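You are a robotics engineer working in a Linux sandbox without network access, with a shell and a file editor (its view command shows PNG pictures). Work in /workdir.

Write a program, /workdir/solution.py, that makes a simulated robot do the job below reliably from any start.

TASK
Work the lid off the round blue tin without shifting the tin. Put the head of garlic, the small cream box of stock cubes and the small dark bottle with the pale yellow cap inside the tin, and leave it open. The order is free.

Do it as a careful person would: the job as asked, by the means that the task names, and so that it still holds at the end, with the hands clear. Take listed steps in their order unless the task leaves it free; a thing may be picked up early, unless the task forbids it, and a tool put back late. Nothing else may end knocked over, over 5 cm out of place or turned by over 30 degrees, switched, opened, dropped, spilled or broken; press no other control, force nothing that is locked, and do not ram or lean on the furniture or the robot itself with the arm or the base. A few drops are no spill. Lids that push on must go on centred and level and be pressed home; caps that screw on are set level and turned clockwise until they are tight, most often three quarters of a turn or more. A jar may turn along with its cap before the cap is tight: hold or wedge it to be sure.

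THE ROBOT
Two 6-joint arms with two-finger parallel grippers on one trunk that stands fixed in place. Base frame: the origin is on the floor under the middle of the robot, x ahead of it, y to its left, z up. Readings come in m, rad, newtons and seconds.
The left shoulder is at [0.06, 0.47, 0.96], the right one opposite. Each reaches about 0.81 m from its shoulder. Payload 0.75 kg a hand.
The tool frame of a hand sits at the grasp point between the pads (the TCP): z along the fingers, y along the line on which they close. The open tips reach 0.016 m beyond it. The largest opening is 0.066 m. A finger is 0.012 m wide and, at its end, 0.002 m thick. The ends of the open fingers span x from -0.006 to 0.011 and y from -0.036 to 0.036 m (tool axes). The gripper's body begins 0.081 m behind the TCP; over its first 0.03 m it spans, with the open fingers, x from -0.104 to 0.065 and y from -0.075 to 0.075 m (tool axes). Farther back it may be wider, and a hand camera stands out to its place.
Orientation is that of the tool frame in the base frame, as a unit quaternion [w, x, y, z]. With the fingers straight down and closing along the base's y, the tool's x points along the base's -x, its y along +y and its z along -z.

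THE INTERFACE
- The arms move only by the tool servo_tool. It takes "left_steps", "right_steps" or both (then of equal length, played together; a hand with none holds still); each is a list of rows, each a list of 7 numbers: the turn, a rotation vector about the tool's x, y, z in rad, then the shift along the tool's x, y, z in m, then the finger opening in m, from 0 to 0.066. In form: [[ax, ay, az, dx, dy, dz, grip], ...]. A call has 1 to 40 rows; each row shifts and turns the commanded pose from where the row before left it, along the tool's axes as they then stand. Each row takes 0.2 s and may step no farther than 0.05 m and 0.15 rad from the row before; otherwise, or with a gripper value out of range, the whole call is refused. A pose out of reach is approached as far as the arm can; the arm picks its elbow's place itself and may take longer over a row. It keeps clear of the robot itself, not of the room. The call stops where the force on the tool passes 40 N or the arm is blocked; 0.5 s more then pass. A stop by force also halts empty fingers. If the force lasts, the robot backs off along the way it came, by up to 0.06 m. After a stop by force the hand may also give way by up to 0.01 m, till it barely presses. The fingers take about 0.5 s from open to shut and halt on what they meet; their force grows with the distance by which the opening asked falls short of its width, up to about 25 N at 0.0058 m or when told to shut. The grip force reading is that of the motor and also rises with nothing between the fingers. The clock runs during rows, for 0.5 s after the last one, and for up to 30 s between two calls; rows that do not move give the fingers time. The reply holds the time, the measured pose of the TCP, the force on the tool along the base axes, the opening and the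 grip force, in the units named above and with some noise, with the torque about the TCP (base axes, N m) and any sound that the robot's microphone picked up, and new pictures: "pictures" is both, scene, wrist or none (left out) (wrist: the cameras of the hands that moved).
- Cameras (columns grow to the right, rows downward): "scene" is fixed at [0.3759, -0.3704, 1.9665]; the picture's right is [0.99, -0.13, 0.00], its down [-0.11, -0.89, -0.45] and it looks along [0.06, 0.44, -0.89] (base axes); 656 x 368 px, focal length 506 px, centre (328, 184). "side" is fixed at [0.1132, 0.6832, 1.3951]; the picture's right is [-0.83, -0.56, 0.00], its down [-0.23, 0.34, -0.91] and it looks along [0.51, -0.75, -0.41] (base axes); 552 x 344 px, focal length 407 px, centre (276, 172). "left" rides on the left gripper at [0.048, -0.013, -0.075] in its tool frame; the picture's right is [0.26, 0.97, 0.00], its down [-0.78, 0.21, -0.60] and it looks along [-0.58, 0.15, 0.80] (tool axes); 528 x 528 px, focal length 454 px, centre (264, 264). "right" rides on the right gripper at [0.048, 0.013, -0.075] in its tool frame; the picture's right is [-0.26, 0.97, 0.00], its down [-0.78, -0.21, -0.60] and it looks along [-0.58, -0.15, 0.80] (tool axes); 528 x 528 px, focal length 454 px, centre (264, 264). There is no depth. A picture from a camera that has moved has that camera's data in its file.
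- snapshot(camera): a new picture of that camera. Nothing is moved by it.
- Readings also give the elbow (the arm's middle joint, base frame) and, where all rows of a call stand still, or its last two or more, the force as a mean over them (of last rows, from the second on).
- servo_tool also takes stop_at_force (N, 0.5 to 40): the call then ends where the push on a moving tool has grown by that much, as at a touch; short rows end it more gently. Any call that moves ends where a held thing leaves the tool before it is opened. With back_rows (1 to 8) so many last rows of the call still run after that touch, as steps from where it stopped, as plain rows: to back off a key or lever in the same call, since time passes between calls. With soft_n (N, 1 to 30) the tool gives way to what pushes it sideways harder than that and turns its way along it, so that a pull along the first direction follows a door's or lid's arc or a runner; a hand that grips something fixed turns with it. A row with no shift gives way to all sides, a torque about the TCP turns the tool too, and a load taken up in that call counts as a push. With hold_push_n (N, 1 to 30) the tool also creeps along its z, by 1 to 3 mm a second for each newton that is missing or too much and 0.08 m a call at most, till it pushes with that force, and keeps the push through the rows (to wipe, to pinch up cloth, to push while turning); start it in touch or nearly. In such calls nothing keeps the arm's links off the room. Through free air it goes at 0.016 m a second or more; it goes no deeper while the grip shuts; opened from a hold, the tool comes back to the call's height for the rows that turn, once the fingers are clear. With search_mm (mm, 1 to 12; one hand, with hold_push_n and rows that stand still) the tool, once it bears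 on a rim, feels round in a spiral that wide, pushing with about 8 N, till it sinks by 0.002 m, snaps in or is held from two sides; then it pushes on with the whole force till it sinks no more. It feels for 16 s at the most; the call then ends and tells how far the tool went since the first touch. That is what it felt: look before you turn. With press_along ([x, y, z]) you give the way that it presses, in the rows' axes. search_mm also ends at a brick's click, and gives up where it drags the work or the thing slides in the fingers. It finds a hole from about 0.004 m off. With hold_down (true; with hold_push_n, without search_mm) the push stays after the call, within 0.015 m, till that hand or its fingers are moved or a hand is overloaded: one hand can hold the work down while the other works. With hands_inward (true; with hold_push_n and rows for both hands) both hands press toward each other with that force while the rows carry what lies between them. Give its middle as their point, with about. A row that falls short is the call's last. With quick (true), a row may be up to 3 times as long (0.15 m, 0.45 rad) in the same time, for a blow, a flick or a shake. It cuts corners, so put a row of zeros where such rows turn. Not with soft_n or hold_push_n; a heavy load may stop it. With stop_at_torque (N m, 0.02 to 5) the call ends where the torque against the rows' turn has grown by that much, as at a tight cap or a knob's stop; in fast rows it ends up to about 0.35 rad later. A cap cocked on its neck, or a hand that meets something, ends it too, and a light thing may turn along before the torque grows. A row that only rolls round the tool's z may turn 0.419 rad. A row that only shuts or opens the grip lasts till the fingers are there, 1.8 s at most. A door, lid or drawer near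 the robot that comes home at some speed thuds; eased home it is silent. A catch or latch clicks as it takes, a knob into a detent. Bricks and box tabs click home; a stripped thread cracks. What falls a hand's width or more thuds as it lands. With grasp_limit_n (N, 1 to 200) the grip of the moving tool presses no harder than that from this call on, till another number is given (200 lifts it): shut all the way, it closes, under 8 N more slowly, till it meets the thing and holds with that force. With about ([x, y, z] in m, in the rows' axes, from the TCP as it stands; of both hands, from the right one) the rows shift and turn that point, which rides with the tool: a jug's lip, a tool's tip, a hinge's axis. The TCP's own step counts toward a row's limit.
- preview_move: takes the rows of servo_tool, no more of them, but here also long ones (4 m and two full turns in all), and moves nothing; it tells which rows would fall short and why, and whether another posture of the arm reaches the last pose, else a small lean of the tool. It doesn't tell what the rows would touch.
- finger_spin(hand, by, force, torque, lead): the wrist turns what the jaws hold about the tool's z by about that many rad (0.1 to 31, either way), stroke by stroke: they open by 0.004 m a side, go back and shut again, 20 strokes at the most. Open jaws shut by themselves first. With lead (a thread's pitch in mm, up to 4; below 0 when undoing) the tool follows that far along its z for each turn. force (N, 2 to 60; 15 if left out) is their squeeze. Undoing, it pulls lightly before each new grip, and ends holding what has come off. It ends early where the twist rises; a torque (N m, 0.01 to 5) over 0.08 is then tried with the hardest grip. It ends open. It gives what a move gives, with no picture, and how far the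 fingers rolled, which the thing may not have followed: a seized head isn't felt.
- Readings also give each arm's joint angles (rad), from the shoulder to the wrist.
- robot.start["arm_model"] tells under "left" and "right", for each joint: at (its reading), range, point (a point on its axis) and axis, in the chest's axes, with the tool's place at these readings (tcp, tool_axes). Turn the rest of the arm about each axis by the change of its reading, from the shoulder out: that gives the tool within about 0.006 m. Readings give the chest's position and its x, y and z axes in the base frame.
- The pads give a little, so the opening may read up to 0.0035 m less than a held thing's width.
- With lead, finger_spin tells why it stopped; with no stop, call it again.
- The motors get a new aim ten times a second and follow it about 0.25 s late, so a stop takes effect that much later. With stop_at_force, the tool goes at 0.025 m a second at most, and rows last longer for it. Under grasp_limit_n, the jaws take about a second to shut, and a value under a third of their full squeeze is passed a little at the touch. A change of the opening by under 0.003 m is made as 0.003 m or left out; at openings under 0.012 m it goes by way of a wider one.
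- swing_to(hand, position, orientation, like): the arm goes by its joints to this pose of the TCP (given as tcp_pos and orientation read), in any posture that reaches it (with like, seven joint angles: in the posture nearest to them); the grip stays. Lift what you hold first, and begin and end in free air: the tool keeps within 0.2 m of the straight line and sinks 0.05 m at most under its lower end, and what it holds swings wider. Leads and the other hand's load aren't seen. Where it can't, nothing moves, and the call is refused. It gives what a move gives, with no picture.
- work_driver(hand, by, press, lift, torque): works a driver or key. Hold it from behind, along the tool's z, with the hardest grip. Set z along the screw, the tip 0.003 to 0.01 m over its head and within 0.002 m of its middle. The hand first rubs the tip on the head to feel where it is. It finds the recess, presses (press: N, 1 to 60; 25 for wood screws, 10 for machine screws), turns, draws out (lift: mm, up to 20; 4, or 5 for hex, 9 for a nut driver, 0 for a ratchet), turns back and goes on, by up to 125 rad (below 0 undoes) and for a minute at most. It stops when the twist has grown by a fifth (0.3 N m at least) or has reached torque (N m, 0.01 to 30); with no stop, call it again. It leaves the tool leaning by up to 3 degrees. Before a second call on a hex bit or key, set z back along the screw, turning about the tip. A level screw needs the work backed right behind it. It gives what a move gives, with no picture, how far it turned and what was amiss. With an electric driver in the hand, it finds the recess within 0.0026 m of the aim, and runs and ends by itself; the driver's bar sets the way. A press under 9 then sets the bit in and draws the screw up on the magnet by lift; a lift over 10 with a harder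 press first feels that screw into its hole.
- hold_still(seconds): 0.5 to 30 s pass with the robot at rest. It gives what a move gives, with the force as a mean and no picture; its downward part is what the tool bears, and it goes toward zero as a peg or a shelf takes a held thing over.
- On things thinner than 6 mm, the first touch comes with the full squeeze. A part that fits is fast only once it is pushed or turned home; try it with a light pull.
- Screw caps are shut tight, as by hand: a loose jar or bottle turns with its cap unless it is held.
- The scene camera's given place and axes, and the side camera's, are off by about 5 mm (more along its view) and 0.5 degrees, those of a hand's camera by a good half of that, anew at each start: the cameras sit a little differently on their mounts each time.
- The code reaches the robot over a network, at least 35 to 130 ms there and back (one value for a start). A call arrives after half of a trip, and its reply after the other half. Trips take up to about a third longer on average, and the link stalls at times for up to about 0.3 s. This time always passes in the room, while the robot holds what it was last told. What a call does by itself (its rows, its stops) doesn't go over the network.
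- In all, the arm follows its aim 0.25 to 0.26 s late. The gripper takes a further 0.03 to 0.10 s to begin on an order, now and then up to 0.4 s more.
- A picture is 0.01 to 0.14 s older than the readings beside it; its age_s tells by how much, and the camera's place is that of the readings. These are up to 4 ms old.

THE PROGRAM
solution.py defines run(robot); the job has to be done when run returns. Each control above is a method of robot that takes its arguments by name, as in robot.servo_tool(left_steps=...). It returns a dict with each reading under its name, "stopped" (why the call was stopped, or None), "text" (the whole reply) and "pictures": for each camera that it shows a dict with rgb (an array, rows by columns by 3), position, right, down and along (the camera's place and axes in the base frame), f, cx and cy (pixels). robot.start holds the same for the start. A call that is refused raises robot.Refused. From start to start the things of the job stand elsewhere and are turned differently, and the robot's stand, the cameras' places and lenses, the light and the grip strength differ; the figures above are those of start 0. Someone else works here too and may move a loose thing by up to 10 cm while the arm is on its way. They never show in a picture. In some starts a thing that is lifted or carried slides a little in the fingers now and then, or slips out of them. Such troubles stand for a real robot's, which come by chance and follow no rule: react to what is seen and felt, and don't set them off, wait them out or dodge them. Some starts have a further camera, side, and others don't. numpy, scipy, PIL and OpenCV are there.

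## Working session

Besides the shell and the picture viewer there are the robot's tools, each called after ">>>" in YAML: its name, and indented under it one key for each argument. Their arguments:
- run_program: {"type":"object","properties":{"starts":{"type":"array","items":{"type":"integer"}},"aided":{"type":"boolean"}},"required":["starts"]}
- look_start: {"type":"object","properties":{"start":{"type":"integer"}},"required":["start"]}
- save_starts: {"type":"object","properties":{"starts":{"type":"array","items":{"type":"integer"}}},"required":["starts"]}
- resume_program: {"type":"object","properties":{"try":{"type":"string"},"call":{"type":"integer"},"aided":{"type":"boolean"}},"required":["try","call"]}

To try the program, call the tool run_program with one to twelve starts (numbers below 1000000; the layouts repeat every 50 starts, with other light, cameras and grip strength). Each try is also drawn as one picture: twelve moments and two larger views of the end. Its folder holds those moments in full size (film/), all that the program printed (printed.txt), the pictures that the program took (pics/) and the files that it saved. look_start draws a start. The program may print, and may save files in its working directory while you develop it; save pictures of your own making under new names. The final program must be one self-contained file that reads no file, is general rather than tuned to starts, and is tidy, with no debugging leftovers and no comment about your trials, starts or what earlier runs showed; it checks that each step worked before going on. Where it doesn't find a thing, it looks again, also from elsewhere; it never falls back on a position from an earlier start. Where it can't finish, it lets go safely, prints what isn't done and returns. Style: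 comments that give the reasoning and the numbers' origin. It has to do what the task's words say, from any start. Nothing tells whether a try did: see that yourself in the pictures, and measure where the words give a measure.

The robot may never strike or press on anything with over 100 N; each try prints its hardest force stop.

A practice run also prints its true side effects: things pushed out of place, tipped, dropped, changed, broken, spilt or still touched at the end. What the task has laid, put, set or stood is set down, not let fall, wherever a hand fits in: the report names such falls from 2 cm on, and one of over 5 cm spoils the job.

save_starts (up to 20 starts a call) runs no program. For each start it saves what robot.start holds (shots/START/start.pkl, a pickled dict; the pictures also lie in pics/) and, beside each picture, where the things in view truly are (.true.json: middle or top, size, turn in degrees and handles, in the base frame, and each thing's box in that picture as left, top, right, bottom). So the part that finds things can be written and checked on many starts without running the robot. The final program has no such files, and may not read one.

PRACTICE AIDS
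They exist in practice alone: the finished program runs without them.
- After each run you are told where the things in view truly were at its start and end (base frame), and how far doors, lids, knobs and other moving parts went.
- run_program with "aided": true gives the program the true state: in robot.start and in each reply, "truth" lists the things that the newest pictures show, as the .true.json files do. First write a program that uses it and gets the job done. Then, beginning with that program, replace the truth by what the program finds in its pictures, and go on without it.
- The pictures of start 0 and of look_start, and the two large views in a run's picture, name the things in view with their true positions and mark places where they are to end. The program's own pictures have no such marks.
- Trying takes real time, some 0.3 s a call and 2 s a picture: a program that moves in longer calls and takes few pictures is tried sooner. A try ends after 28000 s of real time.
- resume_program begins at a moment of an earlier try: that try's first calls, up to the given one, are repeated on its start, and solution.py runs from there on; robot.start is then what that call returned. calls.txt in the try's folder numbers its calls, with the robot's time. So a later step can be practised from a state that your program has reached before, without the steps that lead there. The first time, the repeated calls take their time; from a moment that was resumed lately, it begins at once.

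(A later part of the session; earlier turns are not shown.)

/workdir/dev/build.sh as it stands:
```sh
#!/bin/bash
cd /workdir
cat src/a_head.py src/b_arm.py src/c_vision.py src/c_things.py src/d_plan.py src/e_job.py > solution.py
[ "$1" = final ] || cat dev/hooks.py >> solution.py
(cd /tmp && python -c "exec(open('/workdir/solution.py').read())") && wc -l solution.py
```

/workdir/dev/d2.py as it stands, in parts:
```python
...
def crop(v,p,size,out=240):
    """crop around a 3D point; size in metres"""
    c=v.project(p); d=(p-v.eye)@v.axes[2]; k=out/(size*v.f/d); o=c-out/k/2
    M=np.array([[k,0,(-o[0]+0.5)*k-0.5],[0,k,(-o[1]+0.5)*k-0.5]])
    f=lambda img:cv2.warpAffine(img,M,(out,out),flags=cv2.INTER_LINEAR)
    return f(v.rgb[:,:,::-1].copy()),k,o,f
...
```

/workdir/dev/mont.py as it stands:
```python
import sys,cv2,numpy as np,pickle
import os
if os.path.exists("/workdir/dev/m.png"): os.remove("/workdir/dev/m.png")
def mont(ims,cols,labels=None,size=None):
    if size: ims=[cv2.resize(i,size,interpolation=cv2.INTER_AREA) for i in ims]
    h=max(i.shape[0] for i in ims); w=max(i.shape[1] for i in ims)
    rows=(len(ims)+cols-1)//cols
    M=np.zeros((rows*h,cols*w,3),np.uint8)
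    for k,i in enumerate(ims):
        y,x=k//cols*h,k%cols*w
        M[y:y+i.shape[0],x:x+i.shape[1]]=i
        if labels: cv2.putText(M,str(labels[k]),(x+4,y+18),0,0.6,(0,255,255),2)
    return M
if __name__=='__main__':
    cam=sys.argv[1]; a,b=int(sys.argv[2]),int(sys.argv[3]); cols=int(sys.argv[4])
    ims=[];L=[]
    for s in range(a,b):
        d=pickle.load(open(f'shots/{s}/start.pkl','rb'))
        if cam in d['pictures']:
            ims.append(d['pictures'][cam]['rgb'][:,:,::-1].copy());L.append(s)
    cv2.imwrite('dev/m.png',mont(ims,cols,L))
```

```bash
cd /workdir; cat src/e_job.py
```

```text
# ---------------------------------------------------------------------------------- the moves

# Heights of the TCP that clear the tin and the things, and also the tallest jar (1.16).
TRAVEL, OVERVIEW = 1.09, 1.19


def viewpoint(arm, point, distance, tilt=0.1, aside=0.0, lowest=1.06):
    """A pose from which the hand's camera sees the point in the part of its picture that the
    fingers leave free. It is tilted more, or turned less aside, only as far as it takes to be
    in reach and in front of the trunk."""
    reach, side = Reach(arm), np.sign(SHOULDER[arm.side][1])
    part, tilt = grid(np.linspace(1, 0, 4), np.arange(tilt, 0.9, 0.03))
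    axes = tool_axes(reach.heading(point) + part * aside, tilt)
    eye, ray = axes @ [0.048, -0.013 * side, -0.075], axes @ [-0.41, 0.105 * side, 0.906]
    distance = np.maximum(distance, (point[2] - eye[:, 2] - lowest) / ray[:, 2])
    pos = point - eye - distance[:, None] * ray
    cost = tilt - part + 10 * np.maximum(0.2 - pos[:, 0], 0)
    k = np.argmin(np.where(reach.covers(pos, axes), cost, 10 - tilt + part))
    return reach.pull_in(pos[k], axes[k])


def travel(arm, pose):
    """Go to the pose; unless it is close by, go up first and cross at a safe height."""
    here, reach = arm.pose(), Reach(arm, STRETCHES[1][0])
    ends = [here, pose] if apart(here[0], pose[0]) > 0.02 else []
    way = [reach.pull_in(at_height(pos, TRAVEL), axes) for pos, axes in ends if pos[2] < TRAVEL]
    arm.follow(way + [pose], 0.04)


def look_at(arm, point, distance, **options):
    travel(arm, viewpoint(arm, point, distance, **options))
    return arm.look()


def parking(arm):
    """Short of the counter and out to the side, where the scene camera looks past the arm."""
    pos = np.array([0.27, 0.52 * np.sign(SHOULDER[arm.side][1]), 1.17])
    return pos, tool_axes(Reach(arm).heading(pos), 0.15)


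def park(arm):
    if apart(arm.pose()[0], parking(arm)[0]) > 0.04:
        travel(arm, parking(arm))
    if arm.opening != OPEN:
        arm.grip(OPEN)


def retreat(arm, way):
    """Back up along a way that was followed down."""
    height = arm.pose()[0][2]
    arm.follow([pose for pose in way[::-1] if pose[0][2] > height + 0.005], 0.015)


def set_down(arm, way, beyond=0.003):
    """Follow a way down till the load touches, and say how far above the way's end that was.

    Forces drown in the joints' friction, but the arm is soft: at the touch the hand simply
    stays behind its command. So the last 4 cm go in steps of 4 mm. Friction alone can swallow
    a step, so the earlier the hand stalls, the more steps it takes to believe it.
    """
    end, axes = way[-1]
    high = [pose for pose in way if pose[0][2] > end[2] + 0.035]
    for pose in high:
        arm.follow([pose], 0.015)
        if arm.pose()[0][2] > pose[0][2] + 0.014:
            return arm.pose()[0][2] - end[2]
    height, stalls = arm.settle(high[-1])[2] + high[-1][0][2] - end[2], 0
    low = way[len(high) - 1:] + [(end - beyond * UP, axes)]
    for pose in (pose for a, b in zip(low, low[1:]) for pose in between(a, b, 0.0042, 1.0)):
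        if pose[0][2] - end[2] < height - 0.002:
            arm.follow([pose])
            before, height = height, arm.pose()[0][2] - end[2]
            stalls = stalls + 1 if before - height < 0.0018 else 0
            if stalls > (height > 0.003) + int(height > 0.012):
                break
    return height


def let_go(arm, opening, way):
    """Take the push off first, or the hand would sink as the fingers open."""
    arm.follow([arm.pose()])
    arm.grip(opening)
    retreat(arm, way)


def straight_down(arm, pose):
    reach = Reach(arm, STRETCHES[-1][0])
    return [reach.pull_in(pose[0] + rise * UP, pose[1]) for rise in (0.07, 0.04, 0.02)] + [pose]


# ------------------------------------------------------------------------------------ the job

class Job:
    def __init__(self, robot):
        self.robot = robot
        self.left, self.right = self.arms = Arm(robot, "left"), Arm(robot, "right")
        self.tin = None         # the middle of its rim, once the arms are calibrated on it
        self.lid = None         # the middle of its top, once it lies on the counter
        self.guesses = {}       # for each thing outside the tin, where the scene camera sees it
        self.inside = {}        # the things in the tin
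        self.refuted = []       # guesses that a hand's camera did not bear out
        self.missed = []        # places where the closest look did not show the thing
        self.shunned = []       # places where the way down with a load was blocked
        self.fallen = set()     # things that left the fingers over the tin
        self.failures = Counter()

    def other(self, arm):
        return self.left if arm is self.right else self.right

    def missing(self):
        return [name for name in KINDS if name not in self.inside]

    def shapes(self, name):
        """A thing is also looked for on its side once something has gone wrong with it."""
        return KINDS[name] if self.failures[name] else KINDS[name][:1]

    def scene(self):
        return View(self.robot.snapshot(camera="scene")["pictures"]["scene"])

    def overlook(self):
        """A scene picture with the arms out of the way."""
        for arm in self.arms:
            park(arm)
        return self.scene()

    def sweep(self):
        """Pictures of the counter from high up, for what the scene camera does not show."""
        for arm, places in ((self.left, (0.38, 0.18, 0.0)), (self.right, (-0.3, -0.1))):
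            park(self.other(arm))
            for y in places:
                point = np.array([0.52, y, COUNTER])
                yield look_at(arm, point, 0.42, lowest=OVERVIEW)

    def guess(self, view):
        for name in self.missing():
            found = find(view, self.shapes(name), self.tin, 0.5, least=0.4)
            self.guesses[name] = self.likeliest(found)

    def likeliest(self, found):
        def doubt(thing):
            return 0.3 * sum(apart(thing.pos, place) < 0.025 for place in self.refuted)
        beside = [thing for thing in found if apart(thing.pos, self.tin) > TIN_RADIUS + 0.008]
        return sorted(beside, key=lambda thing: doubt(thing) - thing.score)

    def solids(self, but=None):
        """What stands about, leaving out the sightings of the thing that is to be moved."""
        things = [found[0] for found in self.guesses.values() if found and found[0].score > 0.55]
        solids = [thing.solid() for thing in things + list(self.inside.values())
                  if but is None or apart(thing.pos, but.pos) > 0.035]
        if self.lid is not None:
            solids.append(Solid(self.lid, LID_RADIUS, self.lid[2] + 0.02))
        return solids

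    # ---- finding the tin

    def locate_lid(self, z):
        centre = find_lid(self.overlook(), z)
        if centre is None:
            found = (find_lid(view, z) for view in self.sweep())
            centre = next((centre for centre in found if centre is not None), None)
        if centre is None:
            raise Trouble("the blue lid is nowhere to be seen")
        return centre

    def get_ready(self):
        """Find the tin, and calibrate both arms on its lid from three sides."""
        centre = self.locate_lid(LID_TOP)
        for arm in self.arms[::-1]:
            views = [look_at(arm, centre, distance, tilt=tilt, aside=aside, lowest=TRAVEL)
                     for distance, tilt, aside in ((0.26, 0.3, 0.45), (0.26, 0.3, -0.45), (0.27, 0, 0))]
            arm.eye_error = find_eye_error(views)
            for view in views:
                arm.place(view)
                view.hide_fingers(arm.width)
            if not calibrate(arm, views, centre):
                raise Trouble(f"the {arm.side} hand's pictures of the lid do not agree")
            park(arm)
        if apart(self.locate_lid(LID_TOP), centre) > 0.015:
            raise Trouble("the tin was moved while the arms were calibrated on it")
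        self.tin = centre

    # ---- the lid

    def spot_for_lid(self):
        """A bare place left of the tin, no nearer to the counter's edge and far from things."""
        scene = self.overlook()
        self.guess(scene)
        close = look_at(self.left, at_height(self.tin + [0.02, 0.45, 0], COUNTER), 0.42)
        dx, dy = grid(np.arange(-0.02, 0.061, 0.02), np.arange(0.24, 0.541, 0.02))
        spots = at_height(self.tin, COUNTER) + np.c_[dx, dy, 0 * dx]
        disc = spots[:, None] + rings([(r, 0.0) for r in (0.03, 0.06, 0.09, 0.115)], 24)
        clear = (bare(scene, disc) | bare(close, disc)).mean(axis=1)
        gap = room(spots, self.solids() + [Solid(self.tin, TIN_RADIUS, RIM)]) - LID_RADIUS
        cost = 20 * (1 - clear) + tightness(gap - 0.02) + 5 * ramp(gap, 0.12, 0.0) + dy - dx
        cost += sum(10 * ramp(apart(spots, place), 0.1, 0.0) for place in self.shunned)
        return spots[np.argmin(cost)]

    def take_knob(self, lid):
        """Shut the left hand on the knob, with the fingers as upright as the reach allows."""
        arm, reach = self.left, Reach(self.left)
        knob = Knob(lid + KNOB_HEIGHT * UP)
        # The lid's outline gives the place to 3 mm, which beats a flat view along its line.
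        knob.weight = np.eye(2) / 0.003 ** 2
        axes = tool_axes(reach.heading(lid), np.arange(0.2, 1.01, 0.02))
        fine = reach.covers(knob.pos - axes @ Knob.hold + 0.035 * UP, axes)
        axes = axes[np.argmax(np.r_[fine[:-1], True])]
        above = knob.pos - axes @ (Knob.hold + [-0.005, 0, 0.04]) + 0.01 * UP, axes
        travel(arm, above)
        arm.settle(above)
        view = arm.look()
        seen = search(view, Knob, knob.pos, 0.03, floor=lid[2], count=1)
        if not seen or seen[0].score < 0.35 or apart(seen[0].pos, knob.pos) > 0.02:
            raise Trouble("the knob is not where the lid was seen")
        knob.merge(seen[0], view)
        pose = knob.pos - axes @ Knob.hold, axes
        arm.follow([pose], 0.01)
        arm.settle(pose, across=0.001)
        arm.grip(0.0, grasp_limit_n=Knob.squeeze)
        if abs(arm.width - Knob.width) > 0.006:
            let_go(arm, OPEN, [above])
            raise Trouble("the fingers did not shut on the knob")
        return arm.pose()

    def loose(self):
        """The lid pops as it leaves its seat, and snaps if it goes back into it."""
        return self.left.heard.rfind("pop") > self.left.heard.rfind("snap")

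    def work_loose(self, pose):
        """Pull slowly and straight up, so that the tin stays put. If the lid does not come
        free, go back down and rock it a little before the next pull."""
        arm = self.left
        for rock in (0.0, 0.04, 0.07):
            for angle in (rock, -rock, 0.0) if rock else ():
                arm.follow([(pose[0] + 0.004 * UP, pose[1] @ about(0, angle))])
            arm.follow([(pose[0] + 0.03 * UP, pose[1])], 0.003)
            if self.loose():
                return
            arm.follow([pose], 0.003)
        raise Trouble("the lid does not come off")

    def carry_lid(self, lid, grasp, spot):
        """The way from over the tin down to the spot. The lid has to stay level, so the hand
        keeps its tilt; it turns along with the arm only as far as its wrist stays bent."""
        reach = Reach(self.left, STRETCHES[1][0])
        # The lid's skirt passes 3.5 cm over the bottle, the tallest of the things.
        top = reach.pull_in(grasp[0] + 0.075 * UP, grasp[1])
        for part in np.linspace(1, 0, 6):
            turned = about(2, part * (reach.heading(spot) - reach.heading(lid)))
            pos, axes = spot + LID_SKIRT * UP + turned @ (grasp[0] - lid), turned @ grasp[1]
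            way = [top, (at_height(pos, top[0][2]), axes)] + straight_down(self.left, (pos, axes))
            if all(reach.covers(*pose) for pose in way):
                break
        return way

    def open_tin(self):
        arm, lid = self.left, self.tin
        if self.failures["lid"]:
            # The lid may have come down anywhere, and the tin may have been moved.
            loose = self.loose()
            if loose and blueness(self.overlook(), self.tin) < 0.1:
                self.lid = self.locate_lid(COUNTER + LID_SKIRT)
                return
            lid = self.locate_lid(LID_TOP)
            fit = fit_lid(look_at(arm, lid, 0.3), lid, rise=0.03 * loose, tip=0.3 * loose)
            lid = fit.pos if fit.quality > 0.4 else lid
            self.tin = self.tin if loose else lid
        spot = self.spot_for_lid()
        grasp = self.take_knob(lid)
        way = self.carry_lid(lid, grasp, spot)
        try:
            self.work_loose(grasp)
            arm.follow(way[:1], 0.02)
            if not arm.holds():
                raise Trouble("the knob slipped out of the fingers")
        except Trouble:
            if arm.holds():
                arm.follow([grasp], 0.005)
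            let_go(arm, OPEN, way[:1])
            raise
        arm.follow(way[1:2])
        # The draining board's rim and a slide in the fingers make it touch up to 2.5 cm early.
        early = set_down(arm, way[2:])
        if early > 0.025:
            retreat(arm, way[1:])
            arm.follow(way[:1])
            way = straight_down(arm, grasp)
            set_down(arm, way)
            self.shunned.append(spot)
        let_go(arm, Knob.release, way[-4:])
        if early > 0.025:
            raise Trouble("something lies where it was to be laid")
        self.lid = spot + LID_SKIRT * UP

    # ---- the things

    def check_tin(self, view):
        """Make sure that the tin is open, and follow it if it has been moved."""
        if blueness(view, self.tin) > 0.6:
            self.lid = None
            raise Trouble("the lid still covers the tin")
        fit = fit_tin(view, self.tin)
        if fit.quality > 0.6 and apart(fit.pos, self.tin) > 0.008:
            self.tin = fit.pos

    def confirm(self, arm, guess):
        """Look from the hand till two pictures in a row show the thing in one place.

        The first is taken from above the jars, since the scene camera can mistake their caps
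        for things, and from the side away from the tin, which gives the second a different
        line of sight. A clear sighting up to 12 cm off is the thing, moved by someone.
        """
        reach, thing, place = Reach(arm), None, guess.pos
        for _ in range(4):
            if thing is None:
                away = np.sign(reach.heading(self.tin) - reach.heading(place))
                view = look_at(arm, place, 0.36, aside=0.45 * away, lowest=OVERVIEW)
            else:
                view = look_at(arm, place, 0.27)
            found = [seen for seen in search(view, type(guess), place, 0.12)
                     if seen.score > (0.45 if apart(seen.pos, place) < 0.025 else 0.7)
                     and apart(seen.pos, self.tin) > TIN_RADIUS]
            if not found:
                return None
            if thing is None:
                thing = found[0]
                thing.merge(found[0], view)
            elif apart(found[0].pos, thing.pos) < 0.02:
                thing.merge(found[0], view)
                return thing
            else:
                thing = None
            place = found[0].pos
        return None

    def planner(self, thing):
        return Planner(thing, self.tin, self.solids(but=thing), self.shunned)

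    def locate(self, name, guesses):
        """The first of the guesses that proves right, with the plan for picking it up."""
        for guess in guesses[:3]:
            rough = self.planner(guess).whole_move(self.arms)
            arm = rough.arm if rough else min(self.arms, key=lambda a: apart(guess.pos, SHOULDER[a.side]))
            park(self.other(arm))
            thing = self.confirm(arm, guess)
            if thing is None:
                self.refuted.append(guess.pos)
                continue
            pick = self.planner(thing).whole_move([arm]) or self.planner(thing).whole_move(self.arms)
            if pick is None:
                raise Trouble(f"there is no safe way to bring the {name} from where it is")
            if pick.arm is not arm:
                park(arm)
            return thing, pick
        return None

    def look_inside(self, name, first, expected=None):
        """The thing as it lies in the tin, or None. The near wall hides part of the floor from
        either hand, so the other one looks too if need be."""
        others = [thing for other, thing in self.inside.items() if other != name]
        for arm in sorted(self.arms, key=lambda arm: arm is not first):
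            park(self.other(arm))
            view = look_at(arm, at_height(self.tin, 0.96), 0.30, lowest=TRAVEL)
            shapes = [type(expected)] if expected else self.shapes(name)
            for seen in find(view, shapes, self.tin, 0.075, least=0.35, floor=TIN_FLOOR):
                if ((seen.score > 0.55 or expected and apart(seen.pos, expected.pos) < 0.025)
                        and all(apart(seen.pos, thing.pos) > 0.03 for thing in others)):
                    return seen
        return None

    def pick_up(self, name, thing, pick):
        arm = pick.arm
        travel(arm, pick.poses[0])
        arm.settle(pick.poses[0])
        view, planned = arm.look(), thing.pos.copy()
        seen = search(view, type(thing), planned, 0.02, count=1)
        if (seen and seen[0].score > 0.3 and apart(seen[0].pos, planned) < 0.02
                and abs(np.sin(seen[0].heading - thing.heading)) < 0.2):
            thing.merge(seen[0], view)
        elif all(apart(planned, place) > 0.012 for place in self.missed):
            # If it is found here again, it had not been moved but is hard to see from close by.
            self.missed.append(planned)
            raise Trouble(f"the {name} is no longer where it was seen")
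        pick.poses, pick.lift = ([(pos + thing.pos - planned, axes) for pos, axes in poses]
                                 for poses in (pick.poses, pick.lift))
        arm.grip(pick.opening)
        try:
            arm.follow(pick.poses[1:], 0.015)
            if arm.settle(pick.poses[-1])[2] > 0.007:
                raise Trouble(f"the fingers do not get down to the {name}")
            arm.grip(0.0, grasp_limit_n=thing.squeeze)
            if abs(arm.width - thing.width) > 0.007:
                raise Trouble(f"the fingers shut to {arm.width * 1000:.0f} mm, not on the {name}")
        except Trouble:
            let_go(arm, pick.opening, pick.poses)
            raise
        return arm.pose()

    def put_in(self, name, thing, pick, grasp):
        """Carry the thing over and set it down in the tin; where that fails, put it back."""
        arm, way = pick.arm, []
        try:
            put = self.planner(thing).put(arm, grasp, limit=2 * HOPELESS)
            if put is None:
                raise Trouble(f"there is no room for the {name} in the tin")
            arm.follow(pick.lift, 0.02)
            arm.follow(put.poses[:1])
            if not arm.holds():
                raise Trouble(f"the {name} slipped out of the fingers")
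            arm.settle(put.poses[0])
            way = put.poses
            # What has slid in the fingers touches up to 3 cm early; higher up it is in the way.
            if set_down(arm, way, 0.0 if put.hover else 0.003) > 0.03:
                self.shunned.append(put.end.pos)
                raise Trouble(f"the way down into the tin is blocked for the {name}")
        except Trouble:
            if not arm.holds():
                if apart(arm.pose()[0], self.tin) < TIN_RADIUS + 0.05:
                    self.fallen.add(name)
                arm.grip(thing.release)
            retreat(arm, way)
            if arm.holds():
                way = pick.lift[:0:-1] + [grasp]
                set_down(arm, way)
                let_go(arm, pick.opening, way)
            raise
        let_go(arm, thing.release, way)
        return put.end

    def bring(self, name):
        view = self.overlook()
        self.check_tin(view)
        self.guess(view)
        found = self.locate(name, self.guesses[name])
        if found is None and name in self.fallen and (seen := self.look_inside(name, self.left)):
            del self.guesses[name]
            self.inside[name] = seen
            return
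        if found is None:
            seen = [thing for view in self.sweep()
                    for thing in find(view, self.shapes(name), self.tin, 0.5, least=0.5)]
            found = self.locate(name, self.likeliest(seen))
        if found is None:
            raise Trouble("it is nowhere to be seen")
        thing, pick = found
        end = self.put_in(name, thing, pick, self.pick_up(name, thing, pick))
        del self.guesses[name]
        self.inside[name] = end
        pick.arm.grip(OPEN)
        seen = self.look_inside(name, pick.arm, end)
        if seen:
            self.inside[name] = seen
        else:
            print(f"The {name} was set down in the tin, but the pictures do not show it clearly.")

    # ---- the whole

    def next_step(self):
        """What is to be dealt with next; a thing that keeps failing lets the others go first."""
        if self.tin is None:
            return "tin", self.get_ready
        if self.lid is None:
            return "lid", self.open_tin
        name = min(self.missing(), key=lambda name: self.failures[name] // 3, default=None)
        return name, lambda: self.bring(name)

    def do(self):
        for arm in self.arms:
            try:
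                arm.swing(*parking(arm))
            except self.robot.Refused:
                travel(arm, parking(arm))
        while True:
            name, step = self.next_step()
            if name is None or self.failures[name] >= 6:
                break
            try:
                step()
            except (Trouble, self.robot.Refused) as trouble:
                self.failures[name] += 1
                print(f"Trouble with the {name}: {trouble}.")
        self.overlook()
        undone = ["the tin is not open"] * (self.lid is None)
        undone += [f"the {name} is not in the tin" for name in self.missing()]
        print("Not done: " + ", ".join(undone) + "." if undone else "Done.")


def run(robot):
    Job(robot).do()
```

```bash
cd /workdir; dev/build.sh final; tail -5 solution.py
```

```text
1528 solution.py
        print("Not done: " + ", ".join(undone) + "." if undone else "Done.")


def run(robot):
    Job(robot).do()
```

>>> run_program:
  starts: [55,56,59,60,65,66,68,69]

```text
start 55: the program ran to its end; ended at 220 s after 157 calls; force stops 0; side effects: none; picture: runs/019_start55/film.png
truly, at the start (base frame, m): biscuit tin middle [0.44, -0.07, 0.952], turned -90.0 degrees; bottle of vanilla essence middle [0.601, 0.017, 0.965], turned -36.0 degrees; head of garlic middle [0.342, -0.326, 0.933], turned 54.0 degrees; box of stock cubes middle [0.439, 0.135, 0.935], turned -151.0 degrees; lid middle [0.44, -0.07, 0.998], turned -90.0 degrees; rice cooker lever middle [0.483, -0.462, 0.974], slid to -0.0 (shut 0.0, open 0.016)
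truly, at the end (base frame, m): biscuit tin middle [0.439, -0.069, 0.952], turned -90.0 degrees; bottle of vanilla essence middle [0.495, -0.07, 0.969], turned -43.0 degrees; head of garlic middle [0.411, -0.117, 0.937], turned 55.0 degrees; box of stock cubes middle [0.425, -0.04, 0.939], turned 114.0 degrees; rice cooker lever middle [0.483, -0.462, 0.974], slid to -0.0 (shut 0.0, open 0.016); lid middle [0.506, 0.388, 0.93], turned -45.0 degrees; rice cooker lid middle [0.64, -0.44, 1.135], turned -90.0 degrees; rice cooker pot middle [0.64, -0.44, 1.033], turned -90.0 degrees; rice cooker middle [0.634, -0.441, 1.005], turned -82.0 degrees
truly, parts that move: rice cooker lever slides from 0 (shut) to 16 (open) mm: -0 at the start, -0 to -0 on the way, -0 at the end; third counter drawer slides from 0 (shut) to 370 (open) mm: 0 at the start, 0 to 0 on the way, 0 at the end; fourth counter drawer slides from 0 (shut) to 370 (open) mm: 0 at the start, 0 to 0 on the way, 0 at the end
Done.

start 56: the program ran to its end; ended at 271 s after 171 calls; force stops 0; side effects: none; picture: runs/019_start56/film.png
truly, at the start (base frame, m): biscuit tin middle [0.44, -0.07, 0.952], turned -90.0 degrees; bottle of vanilla essence middle [0.618, 0.073, 0.965], turned 58.0 degrees; head of garlic middle [0.394, -0.297, 0.933], turned 177.0 degrees; box of stock cubes middle [0.368, 0.167, 0.935], turned 32.0 degrees; lid middle [0.44, -0.07, 0.998], turned -90.0 degrees
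truly, at the end (base frame, m): biscuit tin middle [0.44, -0.071, 0.952], turned -90.0 degrees; bottle of vanilla essence middle [0.498, -0.069, 0.969], turned 61.0 degrees; head of garlic middle [0.403, -0.109, 0.937], turned 166.0 degrees; box of stock cubes middle [0.425, -0.04, 0.939], turned -66.0 degrees; rice cooker lever middle [0.483, -0.462, 0.974], slid to -0.0 (shut 0.0, open 0.016); lid middle [0.506, 0.388, 0.93], turned -45.0 degrees; rice cooker lid middle [0.64, -0.44, 1.135], turned -90.0 degrees; rice cooker pot middle [0.64, -0.44, 1.033], turned -90.0 degrees; rice cooker middle [0.634, -0.441, 1.005], turned -82.0 degrees
truly, parts that move: rice cooker lever slides from 0 (shut) to 16 (open) mm: -0 at the start, -0 to -0 on the way, -0 at the end; third counter drawer slides from 0 (shut) to 370 (open) mm: 0 at the start, 0 to 0 on the way, 0 at the end; second counter drawer slides from 0 (shut) to 370 (open) mm: 0 at the start, 0 to 0 on the way, 0 at the end
Trouble with the box of stock cubes: the box of stock cubes is no longer where it was seen.
Done.

start 59: the program ran to its end; ended at 234 s after 166 calls; force stops 0; side effects: none; picture: runs/019_start59/film.png
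truly, at the start (base frame, m): biscuit tin middle [0.44, -0.07, 0.952], turned -90.0 degrees; bottle of vanilla essence middle [0.646, 0.113, 0.965], turned -108.0 degrees; head of garlic middle [0.312, -0.258, 0.933], turned -65.0 degrees; box of stock cubes middle [0.432, 0.25, 0.935], turned 43.0 degrees; lid middle [0.44, -0.07, 0.998], turned -90.0 degrees
truly, at the end (base frame, m): biscuit tin middle [0.439, -0.068, 0.952], turned -90.0 degrees; bottle of vanilla essence middle [0.483, -0.069, 0.969], turned -127.0 degrees; head of garlic middle [0.412, -0.117, 0.937], turned -62.0 degrees; box of stock cubes middle [0.419, -0.047, 0.939], turned -55.0 degrees; rice cooker lever middle [0.483, -0.462, 0.974], slid to -0.0 (shut 0.0, open 0.016); lid middle [0.488, 0.471, 0.93], turned -35.0 degrees; rice cooker lid middle [0.64, -0.44, 1.135], turned -90.0 degrees; rice cooker pot middle [0.64, -0.44, 1.033], turned -90.0 degrees; rice cooker middle [0.634, -0.441, 1.005], turned -82.0 degrees
truly, parts that move: rice cooker lever slides from 0 (shut) to 16 (open) mm: -0 at the start, -0 to -0 on the way, -0 at the end; third counter drawer slides from 0 (shut) to 370 (open) mm: 0 at the start, 0 to 0 on the way, 0 at the end; second counter drawer slides from 0 (shut) to 370 (open) mm: 0 at the start, 0 to 0 on the way, 0 at the end; first counter drawer slides from 0 (shut) to 370 (open) mm: 0 at the start, 0 to 0 on the way, 0 at the end
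Done.

start 60: the program ran to its end; ended at 267 s after 183 calls; force stops 0; side effects: none; picture: runs/019_start60/film.png
truly, at the start (base frame, m): biscuit tin middle [0.49, -0.07, 0.952], turned -90.0 degrees; bottle of vanilla essence middle [0.673, 0.055, 0.965], turned -91.0 degrees; head of garlic middle [0.362, -0.237, 0.933], turned 173.0 degrees; box of stock cubes middle [0.495, 0.258, 0.935], turned 98.0 degrees; lid middle [0.49, -0.07, 0.998], turned -90.0 degrees
truly, at the end (base frame, m): biscuit tin middle [0.488, -0.07, 0.952], turned -90.0 degrees; bottle of vanilla essence middle [0.533, -0.084, 0.969], turned -85.0 degrees; head of garlic middle [0.467, -0.111, 0.937], turned -172.0 degrees; box of stock cubes middle [0.467, -0.044, 0.939], turned 129.0 degrees; rice cooker lever middle [0.533, -0.462, 0.974], slid to -0.0 (shut 0.0, open 0.016); lid middle [0.552, 0.47, 0.93], turned -50.0 degrees; rice cooker lid middle [0.69, -0.44, 1.135], turned -90.0 degrees
truly, parts that move: rice cooker lever slides from 0 (shut) to 16 (open) mm: -0 at the start, -0 to -0 on the way, -0 at the end; third counter drawer slides from 0 (shut) to 370 (open) mm: 0 at the start, 0 to 0 on the way, 0 at the end; second counter drawer slides from 0 (shut) to 370 (open) mm: 0 at the start, 0 to 0 on the way, 0 at the end
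Trouble with the small bottle: the left arm stopped: stopped in row 5 (left hand): the held thing left the tool.
Done.

start 65: the program ran to its end; ended at 458 s after 246 calls; force stops 0; side effects: none; picture: runs/019_start65/film.png
truly, at the start (base frame, m): biscuit tin middle [0.44, 0.08, 0.952], turned -90.0 degrees; bottle of vanilla essence middle [0.564, 0.249, 0.965], turned -37.0 degrees; head of garlic middle [0.397, -0.17, 0.933], turned -140.0 degrees; box of stock cubes middle [0.329, 0.235, 0.935], turned -3.0 degrees; lid middle [0.44, 0.08, 0.998], turned -90.0 degrees; rice cooker lever middle [0.483, -0.312, 0.974], slid to -0.0 (shut 0.0, open 0.016); rice cooker lid middle [0.64, -0.29, 1.135], turned -90.0 degrees; rice cooker pot middle [0.64, -0.29, 1.033], turned -90.0 degrees; rice cooker middle [0.634, -0.291, 1.005], turned -82.0 degrees
truly, at the end (base frame, m): biscuit tin middle [0.441, 0.082, 0.952], turned -90.0 degrees; bottle of vanilla essence middle [0.46, 0.105, 0.933], turned -121.0 degrees; head of garlic middle [0.451, 0.048, 0.937], turned -157.0 degrees; box of stock cubes middle [0.317, 0.179, 0.924], turned 1.0 degrees; lid middle [0.499, 0.501, 0.93], turned -41.0 degrees; rice cooker lever middle [0.483, -0.312, 0.974], slid to -0.0 (shut 0.0, open 0.016); rice cooker lid middle [0.64, -0.29, 1.135], turned -90.0 degrees
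truly, parts that move: rice cooker lever slides from 0 (shut) to 16 (open) mm: -0 at the start, -0 to -0 on the way, -0 at the end; second counter drawer slides from 0 (shut) to 370 (open) mm: 0 at the start, 0 to 0 on the way, 0 at the end; third counter drawer slides from 0 (shut) to 370 (open) mm: 0 at the start, 0 to 0 on the way, 0 at the end; fourth counter drawer slides from 0 (shut) to 370 (open) mm: 0 at the start, 0 to 0 on the way, 0 at the end
Trouble with the box of stock cubes: the left arm stopped: stopped in row 8 (left hand): the held thing left the tool.
Trouble with the box of stock cubes: the fingers shut to 46 mm, not on the box of stock cubes.
Trouble with the box of stock cubes: the fingers shut to 49 mm, not on the box of stock cubes.
Trouble with the small bottle: the left arm stopped: stopped in row 5 (left hand): the held thing left the tool.
Trouble with the box of stock cubes: the fingers shut to 49 mm, not on the box of stock cubes.
Trouble with the box of stock cubes: the fingers shut to 0 mm, not on the box of stock cubes.
Trouble with the box of stock cubes: the fingers shut to 49 mm, not on the box of stock cubes.
Not done: the box of stock cubes is not in the tin.

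start 66: the program ran to its end; ended at 341 s after 219 calls; force stops 0; side effects: none; picture: runs/019_start66/film.png
truly, at the start (base frame, m): biscuit tin middle [0.44, 0.03, 0.952], turned -90.0 degrees; bottle of vanilla essence middle [0.621, 0.131, 0.965], turned -1.0 degrees; head of garlic middle [0.37, -0.197, 0.933], turned -2.0 degrees; box of stock cubes middle [0.515, 0.28, 0.935], turned -30.0 degrees; lid middle [0.44, 0.03, 0.998], turned -90.0 degrees; rice cooker lever middle [0.483, -0.362, 0.974], slid to -0.0 (shut 0.0, open 0.016); rice cooker lid middle [0.64, -0.34, 1.135], turned -90.0 degrees; rice cooker pot middle [0.64, -0.34, 1.033], turned -90.0 degrees; rice cooker middle [0.634, -0.341, 1.005], turned -82.0 degrees
truly, at the end (base frame, m): biscuit tin middle [0.437, 0.028, 0.952], turned -90.0 degrees; bottle of vanilla essence middle [0.501, 0.029, 0.969], turned -3.0 degrees; head of garlic middle [0.439, -0.011, 0.937], turned -13.0 degrees; box of stock cubes middle [0.429, 0.061, 0.939], turned -60.0 degrees; lid middle [0.463, 0.524, 0.93], turned -32.0 degrees; rice cooker lever middle [0.483, -0.362, 0.974], slid to -0.0 (shut 0.0, open 0.016); rice cooker lid middle [0.64, -0.34, 1.135], turned -90.0 degrees; rice cooker pot middle [0.64, -0.34, 1.033], turned -90.0 degrees
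truly, parts that move: rice cooker lever slides from 0 (shut) to 16 (open) mm: -0 at the start, -0 to -0 on the way, -0 at the end; third counter drawer slides from 0 (shut) to 370 (open) mm: 0 at the start, 0 to 0 on the way, 0 at the end; fourth counter drawer slides from 0 (shut) to 370 (open) mm: 0 at the start, 0 to 0 on the way, 0 at the end
Trouble with the head of garlic: the head of garlic is no longer where it was seen.
Trouble with the head of garlic: the left arm stopped: stopped in row 7 (left hand): the held thing left the tool.
Trouble with the head of garlic: the head of garlic is no longer where it was seen.
Trouble with the small bottle: the left arm stopped: stopped in row 5 (left hand): the held thing left the tool.
Done.

start 68: the program ran to its end; ended at 244 s after 175 calls; force stops 0; side effects: none; picture: runs/019_start68/film.png
truly, at the start (base frame, m): biscuit tin middle [0.49, -0.02, 0.952], turned -90.0 degrees; bottle of vanilla essence middle [0.635, 0.047, 0.965], turned 60.0 degrees; head of garlic middle [0.41, -0.246, 0.933], turned 116.0 degrees; box of stock cubes middle [0.357, 0.221, 0.935], turned -10.0 degrees; lid middle [0.49, -0.02, 0.998], turned -90.0 degrees; rice cooker lever middle [0.533, -0.412, 0.974], slid to -0.0 (shut 0.0, open 0.016)
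truly, at the end (base frame, m): biscuit tin middle [0.487, -0.022, 0.952], turned -90.0 degrees; bottle of vanilla essence middle [0.546, -0.023, 0.969], turned 65.0 degrees; head of garlic middle [0.463, -0.052, 0.937], turned 115.0 degrees; box of stock cubes middle [0.465, 0.003, 0.939], turned -49.0 degrees; rice cooker lever middle [0.533, -0.412, 0.974], slid to -0.0 (shut 0.0, open 0.016); lid middle [0.55, 0.404, 0.93], turned -49.0 degrees; rice cooker lid middle [0.69, -0.39, 1.135], turned -90.0 degrees
truly, parts that move: rice cooker lever slides from 0 (shut) to 16 (open) mm: -0 at the start, -0 to -0 on the way, -0 at the end; third counter drawer slides from 0 (shut) to 370 (open) mm: 0 at the start, 0 to 0 on the way, 0 at the end; second counter drawer slides from 0 (shut) to 370 (open) mm: 0 at the start, 0 to 0 on the way, 0 at the end; first counter drawer slides from 0 (shut) to 370 (open) mm: 0 at the start, 0 to 0 on the way, 0 at the end
Trouble with the small bottle: the left arm stopped: stopped in row 6 (left hand): the held thing left the tool.
Done.

start 69: the program ran to its end; ended at 230 s after 165 calls; force stops 0; side effects: none; picture: runs/019_start69/film.png
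truly, at the start (base frame, m): biscuit tin middle [0.44, 0.03, 0.952], turned -90.0 degrees; bottle of vanilla essence middle [0.644, 0.209, 0.965], turned -178.0 degrees; head of garlic middle [0.408, -0.113, 0.933], turned 108.0 degrees; box of stock cubes middle [0.324, 0.242, 0.935], turned -45.0 degrees; rice cooker lever middle [0.483, -0.362, 0.974], slid to -0.0 (shut 0.0, open 0.016); lid middle [0.44, 0.03, 0.998], turned -90.0 degrees; rice cooker lid middle [0.64, -0.34, 1.135], turned -90.0 degrees; rice cooker pot middle [0.64, -0.34, 1.033], turned -90.0 degrees; rice cooker middle [0.634, -0.341, 1.005], turned -82.0 degrees
truly, at the end (base frame, m): biscuit tin middle [0.441, 0.029, 0.952], turned -90.0 degrees; bottle of vanilla essence middle [0.496, 0.027, 0.969], turned 162.0 degrees; head of garlic middle [0.415, -0.008, 0.937], turned 137.0 degrees; box of stock cubes middle [0.426, 0.06, 0.939], turned -60.0 degrees; rice cooker lever middle [0.483, -0.362, 0.974], slid to -0.0 (shut 0.0, open 0.016); lid middle [0.502, 0.412, 0.929], turned -49.0 degrees; rice cooker lid middle [0.64, -0.34, 1.135], turned -90.0 degrees; rice cooker pot middle [0.64, -0.34, 1.033], turned -90.0 degrees
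truly, parts that move: rice cooker lever slides from 0 (shut) to 16 (open) mm: -0 at the start, -0 to -0 on the way, -0 at the end; third counter drawer slides from 0 (shut) to 370 (open) mm: 0 at the start, 0 to 0 on the way, 0 at the end; second counter drawer slides from 0 (shut) to 370 (open) mm: 0 at the start, 0 to 0 on the way, 0 at the end; first counter drawer slides from 0 (shut) to 370 (open) mm: 0 at the start, 0 to 0 on the way, 0 at the end
Done.
```

```bash
cd /workdir; ls runs/019_start65 runs/019_start65/pics | head -120; cat runs/019_start65/calls.txt | cut -c1-200 | sed -n 60,140p
```

```text
runs/019_start65:
calls.txt
film
film.png
pics
printed.txt
solution.py

runs/019_start65/pics:
000_left.json
000_left.png
000_right.json
000_right.png
000_scene.json
000_scene.png
000_side.json
000_side.png
003_scene.json
003_scene.png
005_right.json
005_right.png
008_right.json
008_right.png
010_right.json
010_right.png
014_left.json
014_left.png
017_left.json
017_left.png
019_left.json
019_left.png
022_scene.json
022_scene.png
023_scene.json
023_scene.png
025_left.json
025_left.png
028_left.json
028_left.png
059_scene.json
059_scene.png
062_left.json
062_left.png
064_left.json
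064_left.png
068_left.json
068_left.png
080_scene.json
080_scene.png
083_left.json
083_left.png
085_left.json
085_left.png
088_left.json
088_left.png
101_scene.json
101_scene.png
104_left.json
104_left.png
106_left.json
106_left.png
109_left.json
109_left.png
122_scene.json
122_scene.png
124_left.json
124_left.png
127_left.json
127_left.png
131_left.json
131_left.png
163_left.json
163_left.png
166_scene.json
166_scene.png
168_left.json
168_left.png
170_left.json
170_left.png
174_left.json
174_left.png
184_scene.json
184_scene.png
186_left.json
186_left.png
189_left.json
189_left.png
191_left.json
191_left.png
223_left.json
223_left.png
225_scene.json
225_scene.png
227_left.json
227_left.png
229_left.json
229_left.png
234_left.json
234_left.png
243_scene.json
243_scene.png
245_left.json
245_left.png
247_left.json
247_left.png
249_left.json
249_left.png
251_left.json
251_left.png
255_left.json
255_left.png
264_scene.json
264_scene.png
266_left.json
266_left.png
268_left.json
268_left.png
270_left.json
270_left.png
282_scene.json
60 99.0 s servo_tool
61 100.1 s servo_tool
62 102.8 s servo_tool
63 104.9 s servo_tool
64 105.0 s snapshot
65 116.7 s servo_tool
66 116.8 s snapshot
67 118.9 s servo_tool
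68 119.0 s snapshot
69 123.8 s servo_tool
70 123.9 s snapshot
71 125.7 s servo_tool
72 127.7 s servo_tool
73 128.7 s servo_tool
74 129.7 s servo_tool
75 136.2 s servo_tool
76 137.4 s servo_tool
77 138.6 s servo_tool
78 140.6 s servo_tool
79 143.3 s servo_tool
80 145.3 s servo_tool
81 145.4 s snapshot
82 158.9 s servo_tool
83 159.0 s snapshot
84 161.0 s servo_tool
85 161.1 s snapshot
86 166.0 s servo_tool
87 167.0 s servo_tool
88 167.1 s snapshot
89 168.9 s servo_tool
90 170.9 s servo_tool
91 171.9 s servo_tool
92 173.0 s servo_tool
93 178.8 s servo_tool
94 179.8 s servo_tool
95 181.0 s servo_tool
96 183.1 s servo_tool
97 185.7 s servo_tool
98 187.7 s servo_tool
99 187.8 s snapshot
100 197.4 s servo_tool
101 197.6 s snapshot
102 199.6 s servo_tool
103 199.8 s snapshot
104 203.2 s servo_tool
105 204.3 s servo_tool
106 205.3 s servo_tool
107 205.4 s snapshot
108 206.4 s servo_tool
109 208.7 s servo_tool
110 209.7 s servo_tool
111 210.7 s servo_tool
112 212.9 s servo_tool
113 215.7 s servo_tool
114 218.1 s servo_tool
115 219.2 s servo_tool
116 220.2 s servo_tool
117 221.2 s servo_tool
118 222.4 s servo_tool
119 223.7 s servo_tool
120 225.0 s servo_tool
121 226.0 s servo_tool
122 227.0 s servo_tool
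123 228.1 s servo_tool
124 229.1 s servo_tool
125 230.1 s servo_tool
126 231.1 s servo_tool
127 232.2 s servo_tool
128 233.2 s servo_tool
129 234.2 s servo_tool
130 235.2 s servo_tool
131 236.3 s servo_tool
132 237.5 s servo_tool
133 240.4 s servo_tool
134 242.1 s servo_tool
135 244.3 s servo_tool
136 244.4 s snapshot
137 247.2 s servo_tool
138 247.4 s snapshot
139 256.8 s servo_tool
140 256.9 s snapshot
```

View /workdir/runs/019_start65/film.png

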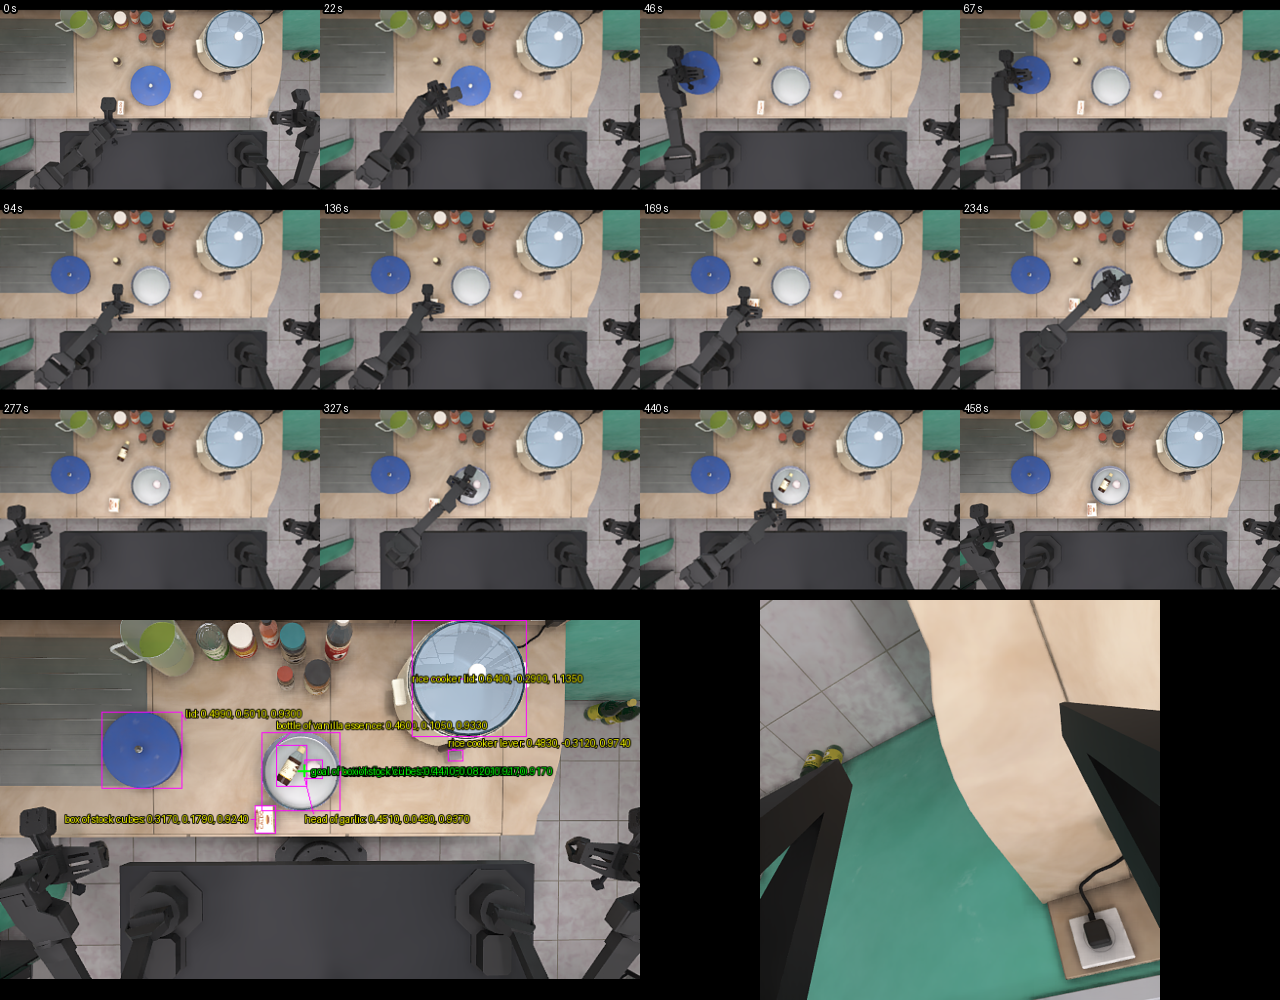

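```bash
cd /workdir; cat dev/ml.py; python - <<'E'
from PIL import Image
import glob
fs=['080_scene','083_left','085_left','088_left','101_scene','104_left','106_left','109_left','166_scene','168_left','170_left','174_left']
W=Image.new('RGB',(4*400,3*400))
for i,f in enumerate(fs):
    im=Image.open(f'runs/019_start65/pics/{f}.png').convert('RGB')
    if 'scene' in f: im=im.crop((180,100,380,300))
    W.paste(im.resize((400,400),Image.LANCZOS),((i%4)*400,(i//4)*400))
W.save('dev/m.png')
E
```

```text
import sys,pickle,cv2,glob
from mont import mont
# usage: ml.py cols scale filter run...   (filter: comma list of tag parts or #index)
cols=int(sys.argv[1]); sc=float(sys.argv[2]); flt=sys.argv[3].split(',')
ims=[];lab=[]
for r in sys.argv[4:]:
  for d in sorted(glob.glob(f'runs/{r}')):
    L=pickle.load(open(f'{d}/log.pkl','rb'))
    for i,e in enumerate(L):
        if any((f in e['tag']+' '+e['cam']) or f==f'#{i}' or f==f'#{i-len(L)}' for f in flt):
            ims.append(cv2.resize(e['pic']['rgb'][:,:,::-1],None,fx=sc,fy=sc,interpolation=cv2.INTER_AREA)); lab.append(f"{d.split('start')[1]}:{i} {e['cam'][0]}")
cv2.imwrite('dev/m.png',mont(ims,cols,lab))
print(len(ims))
```

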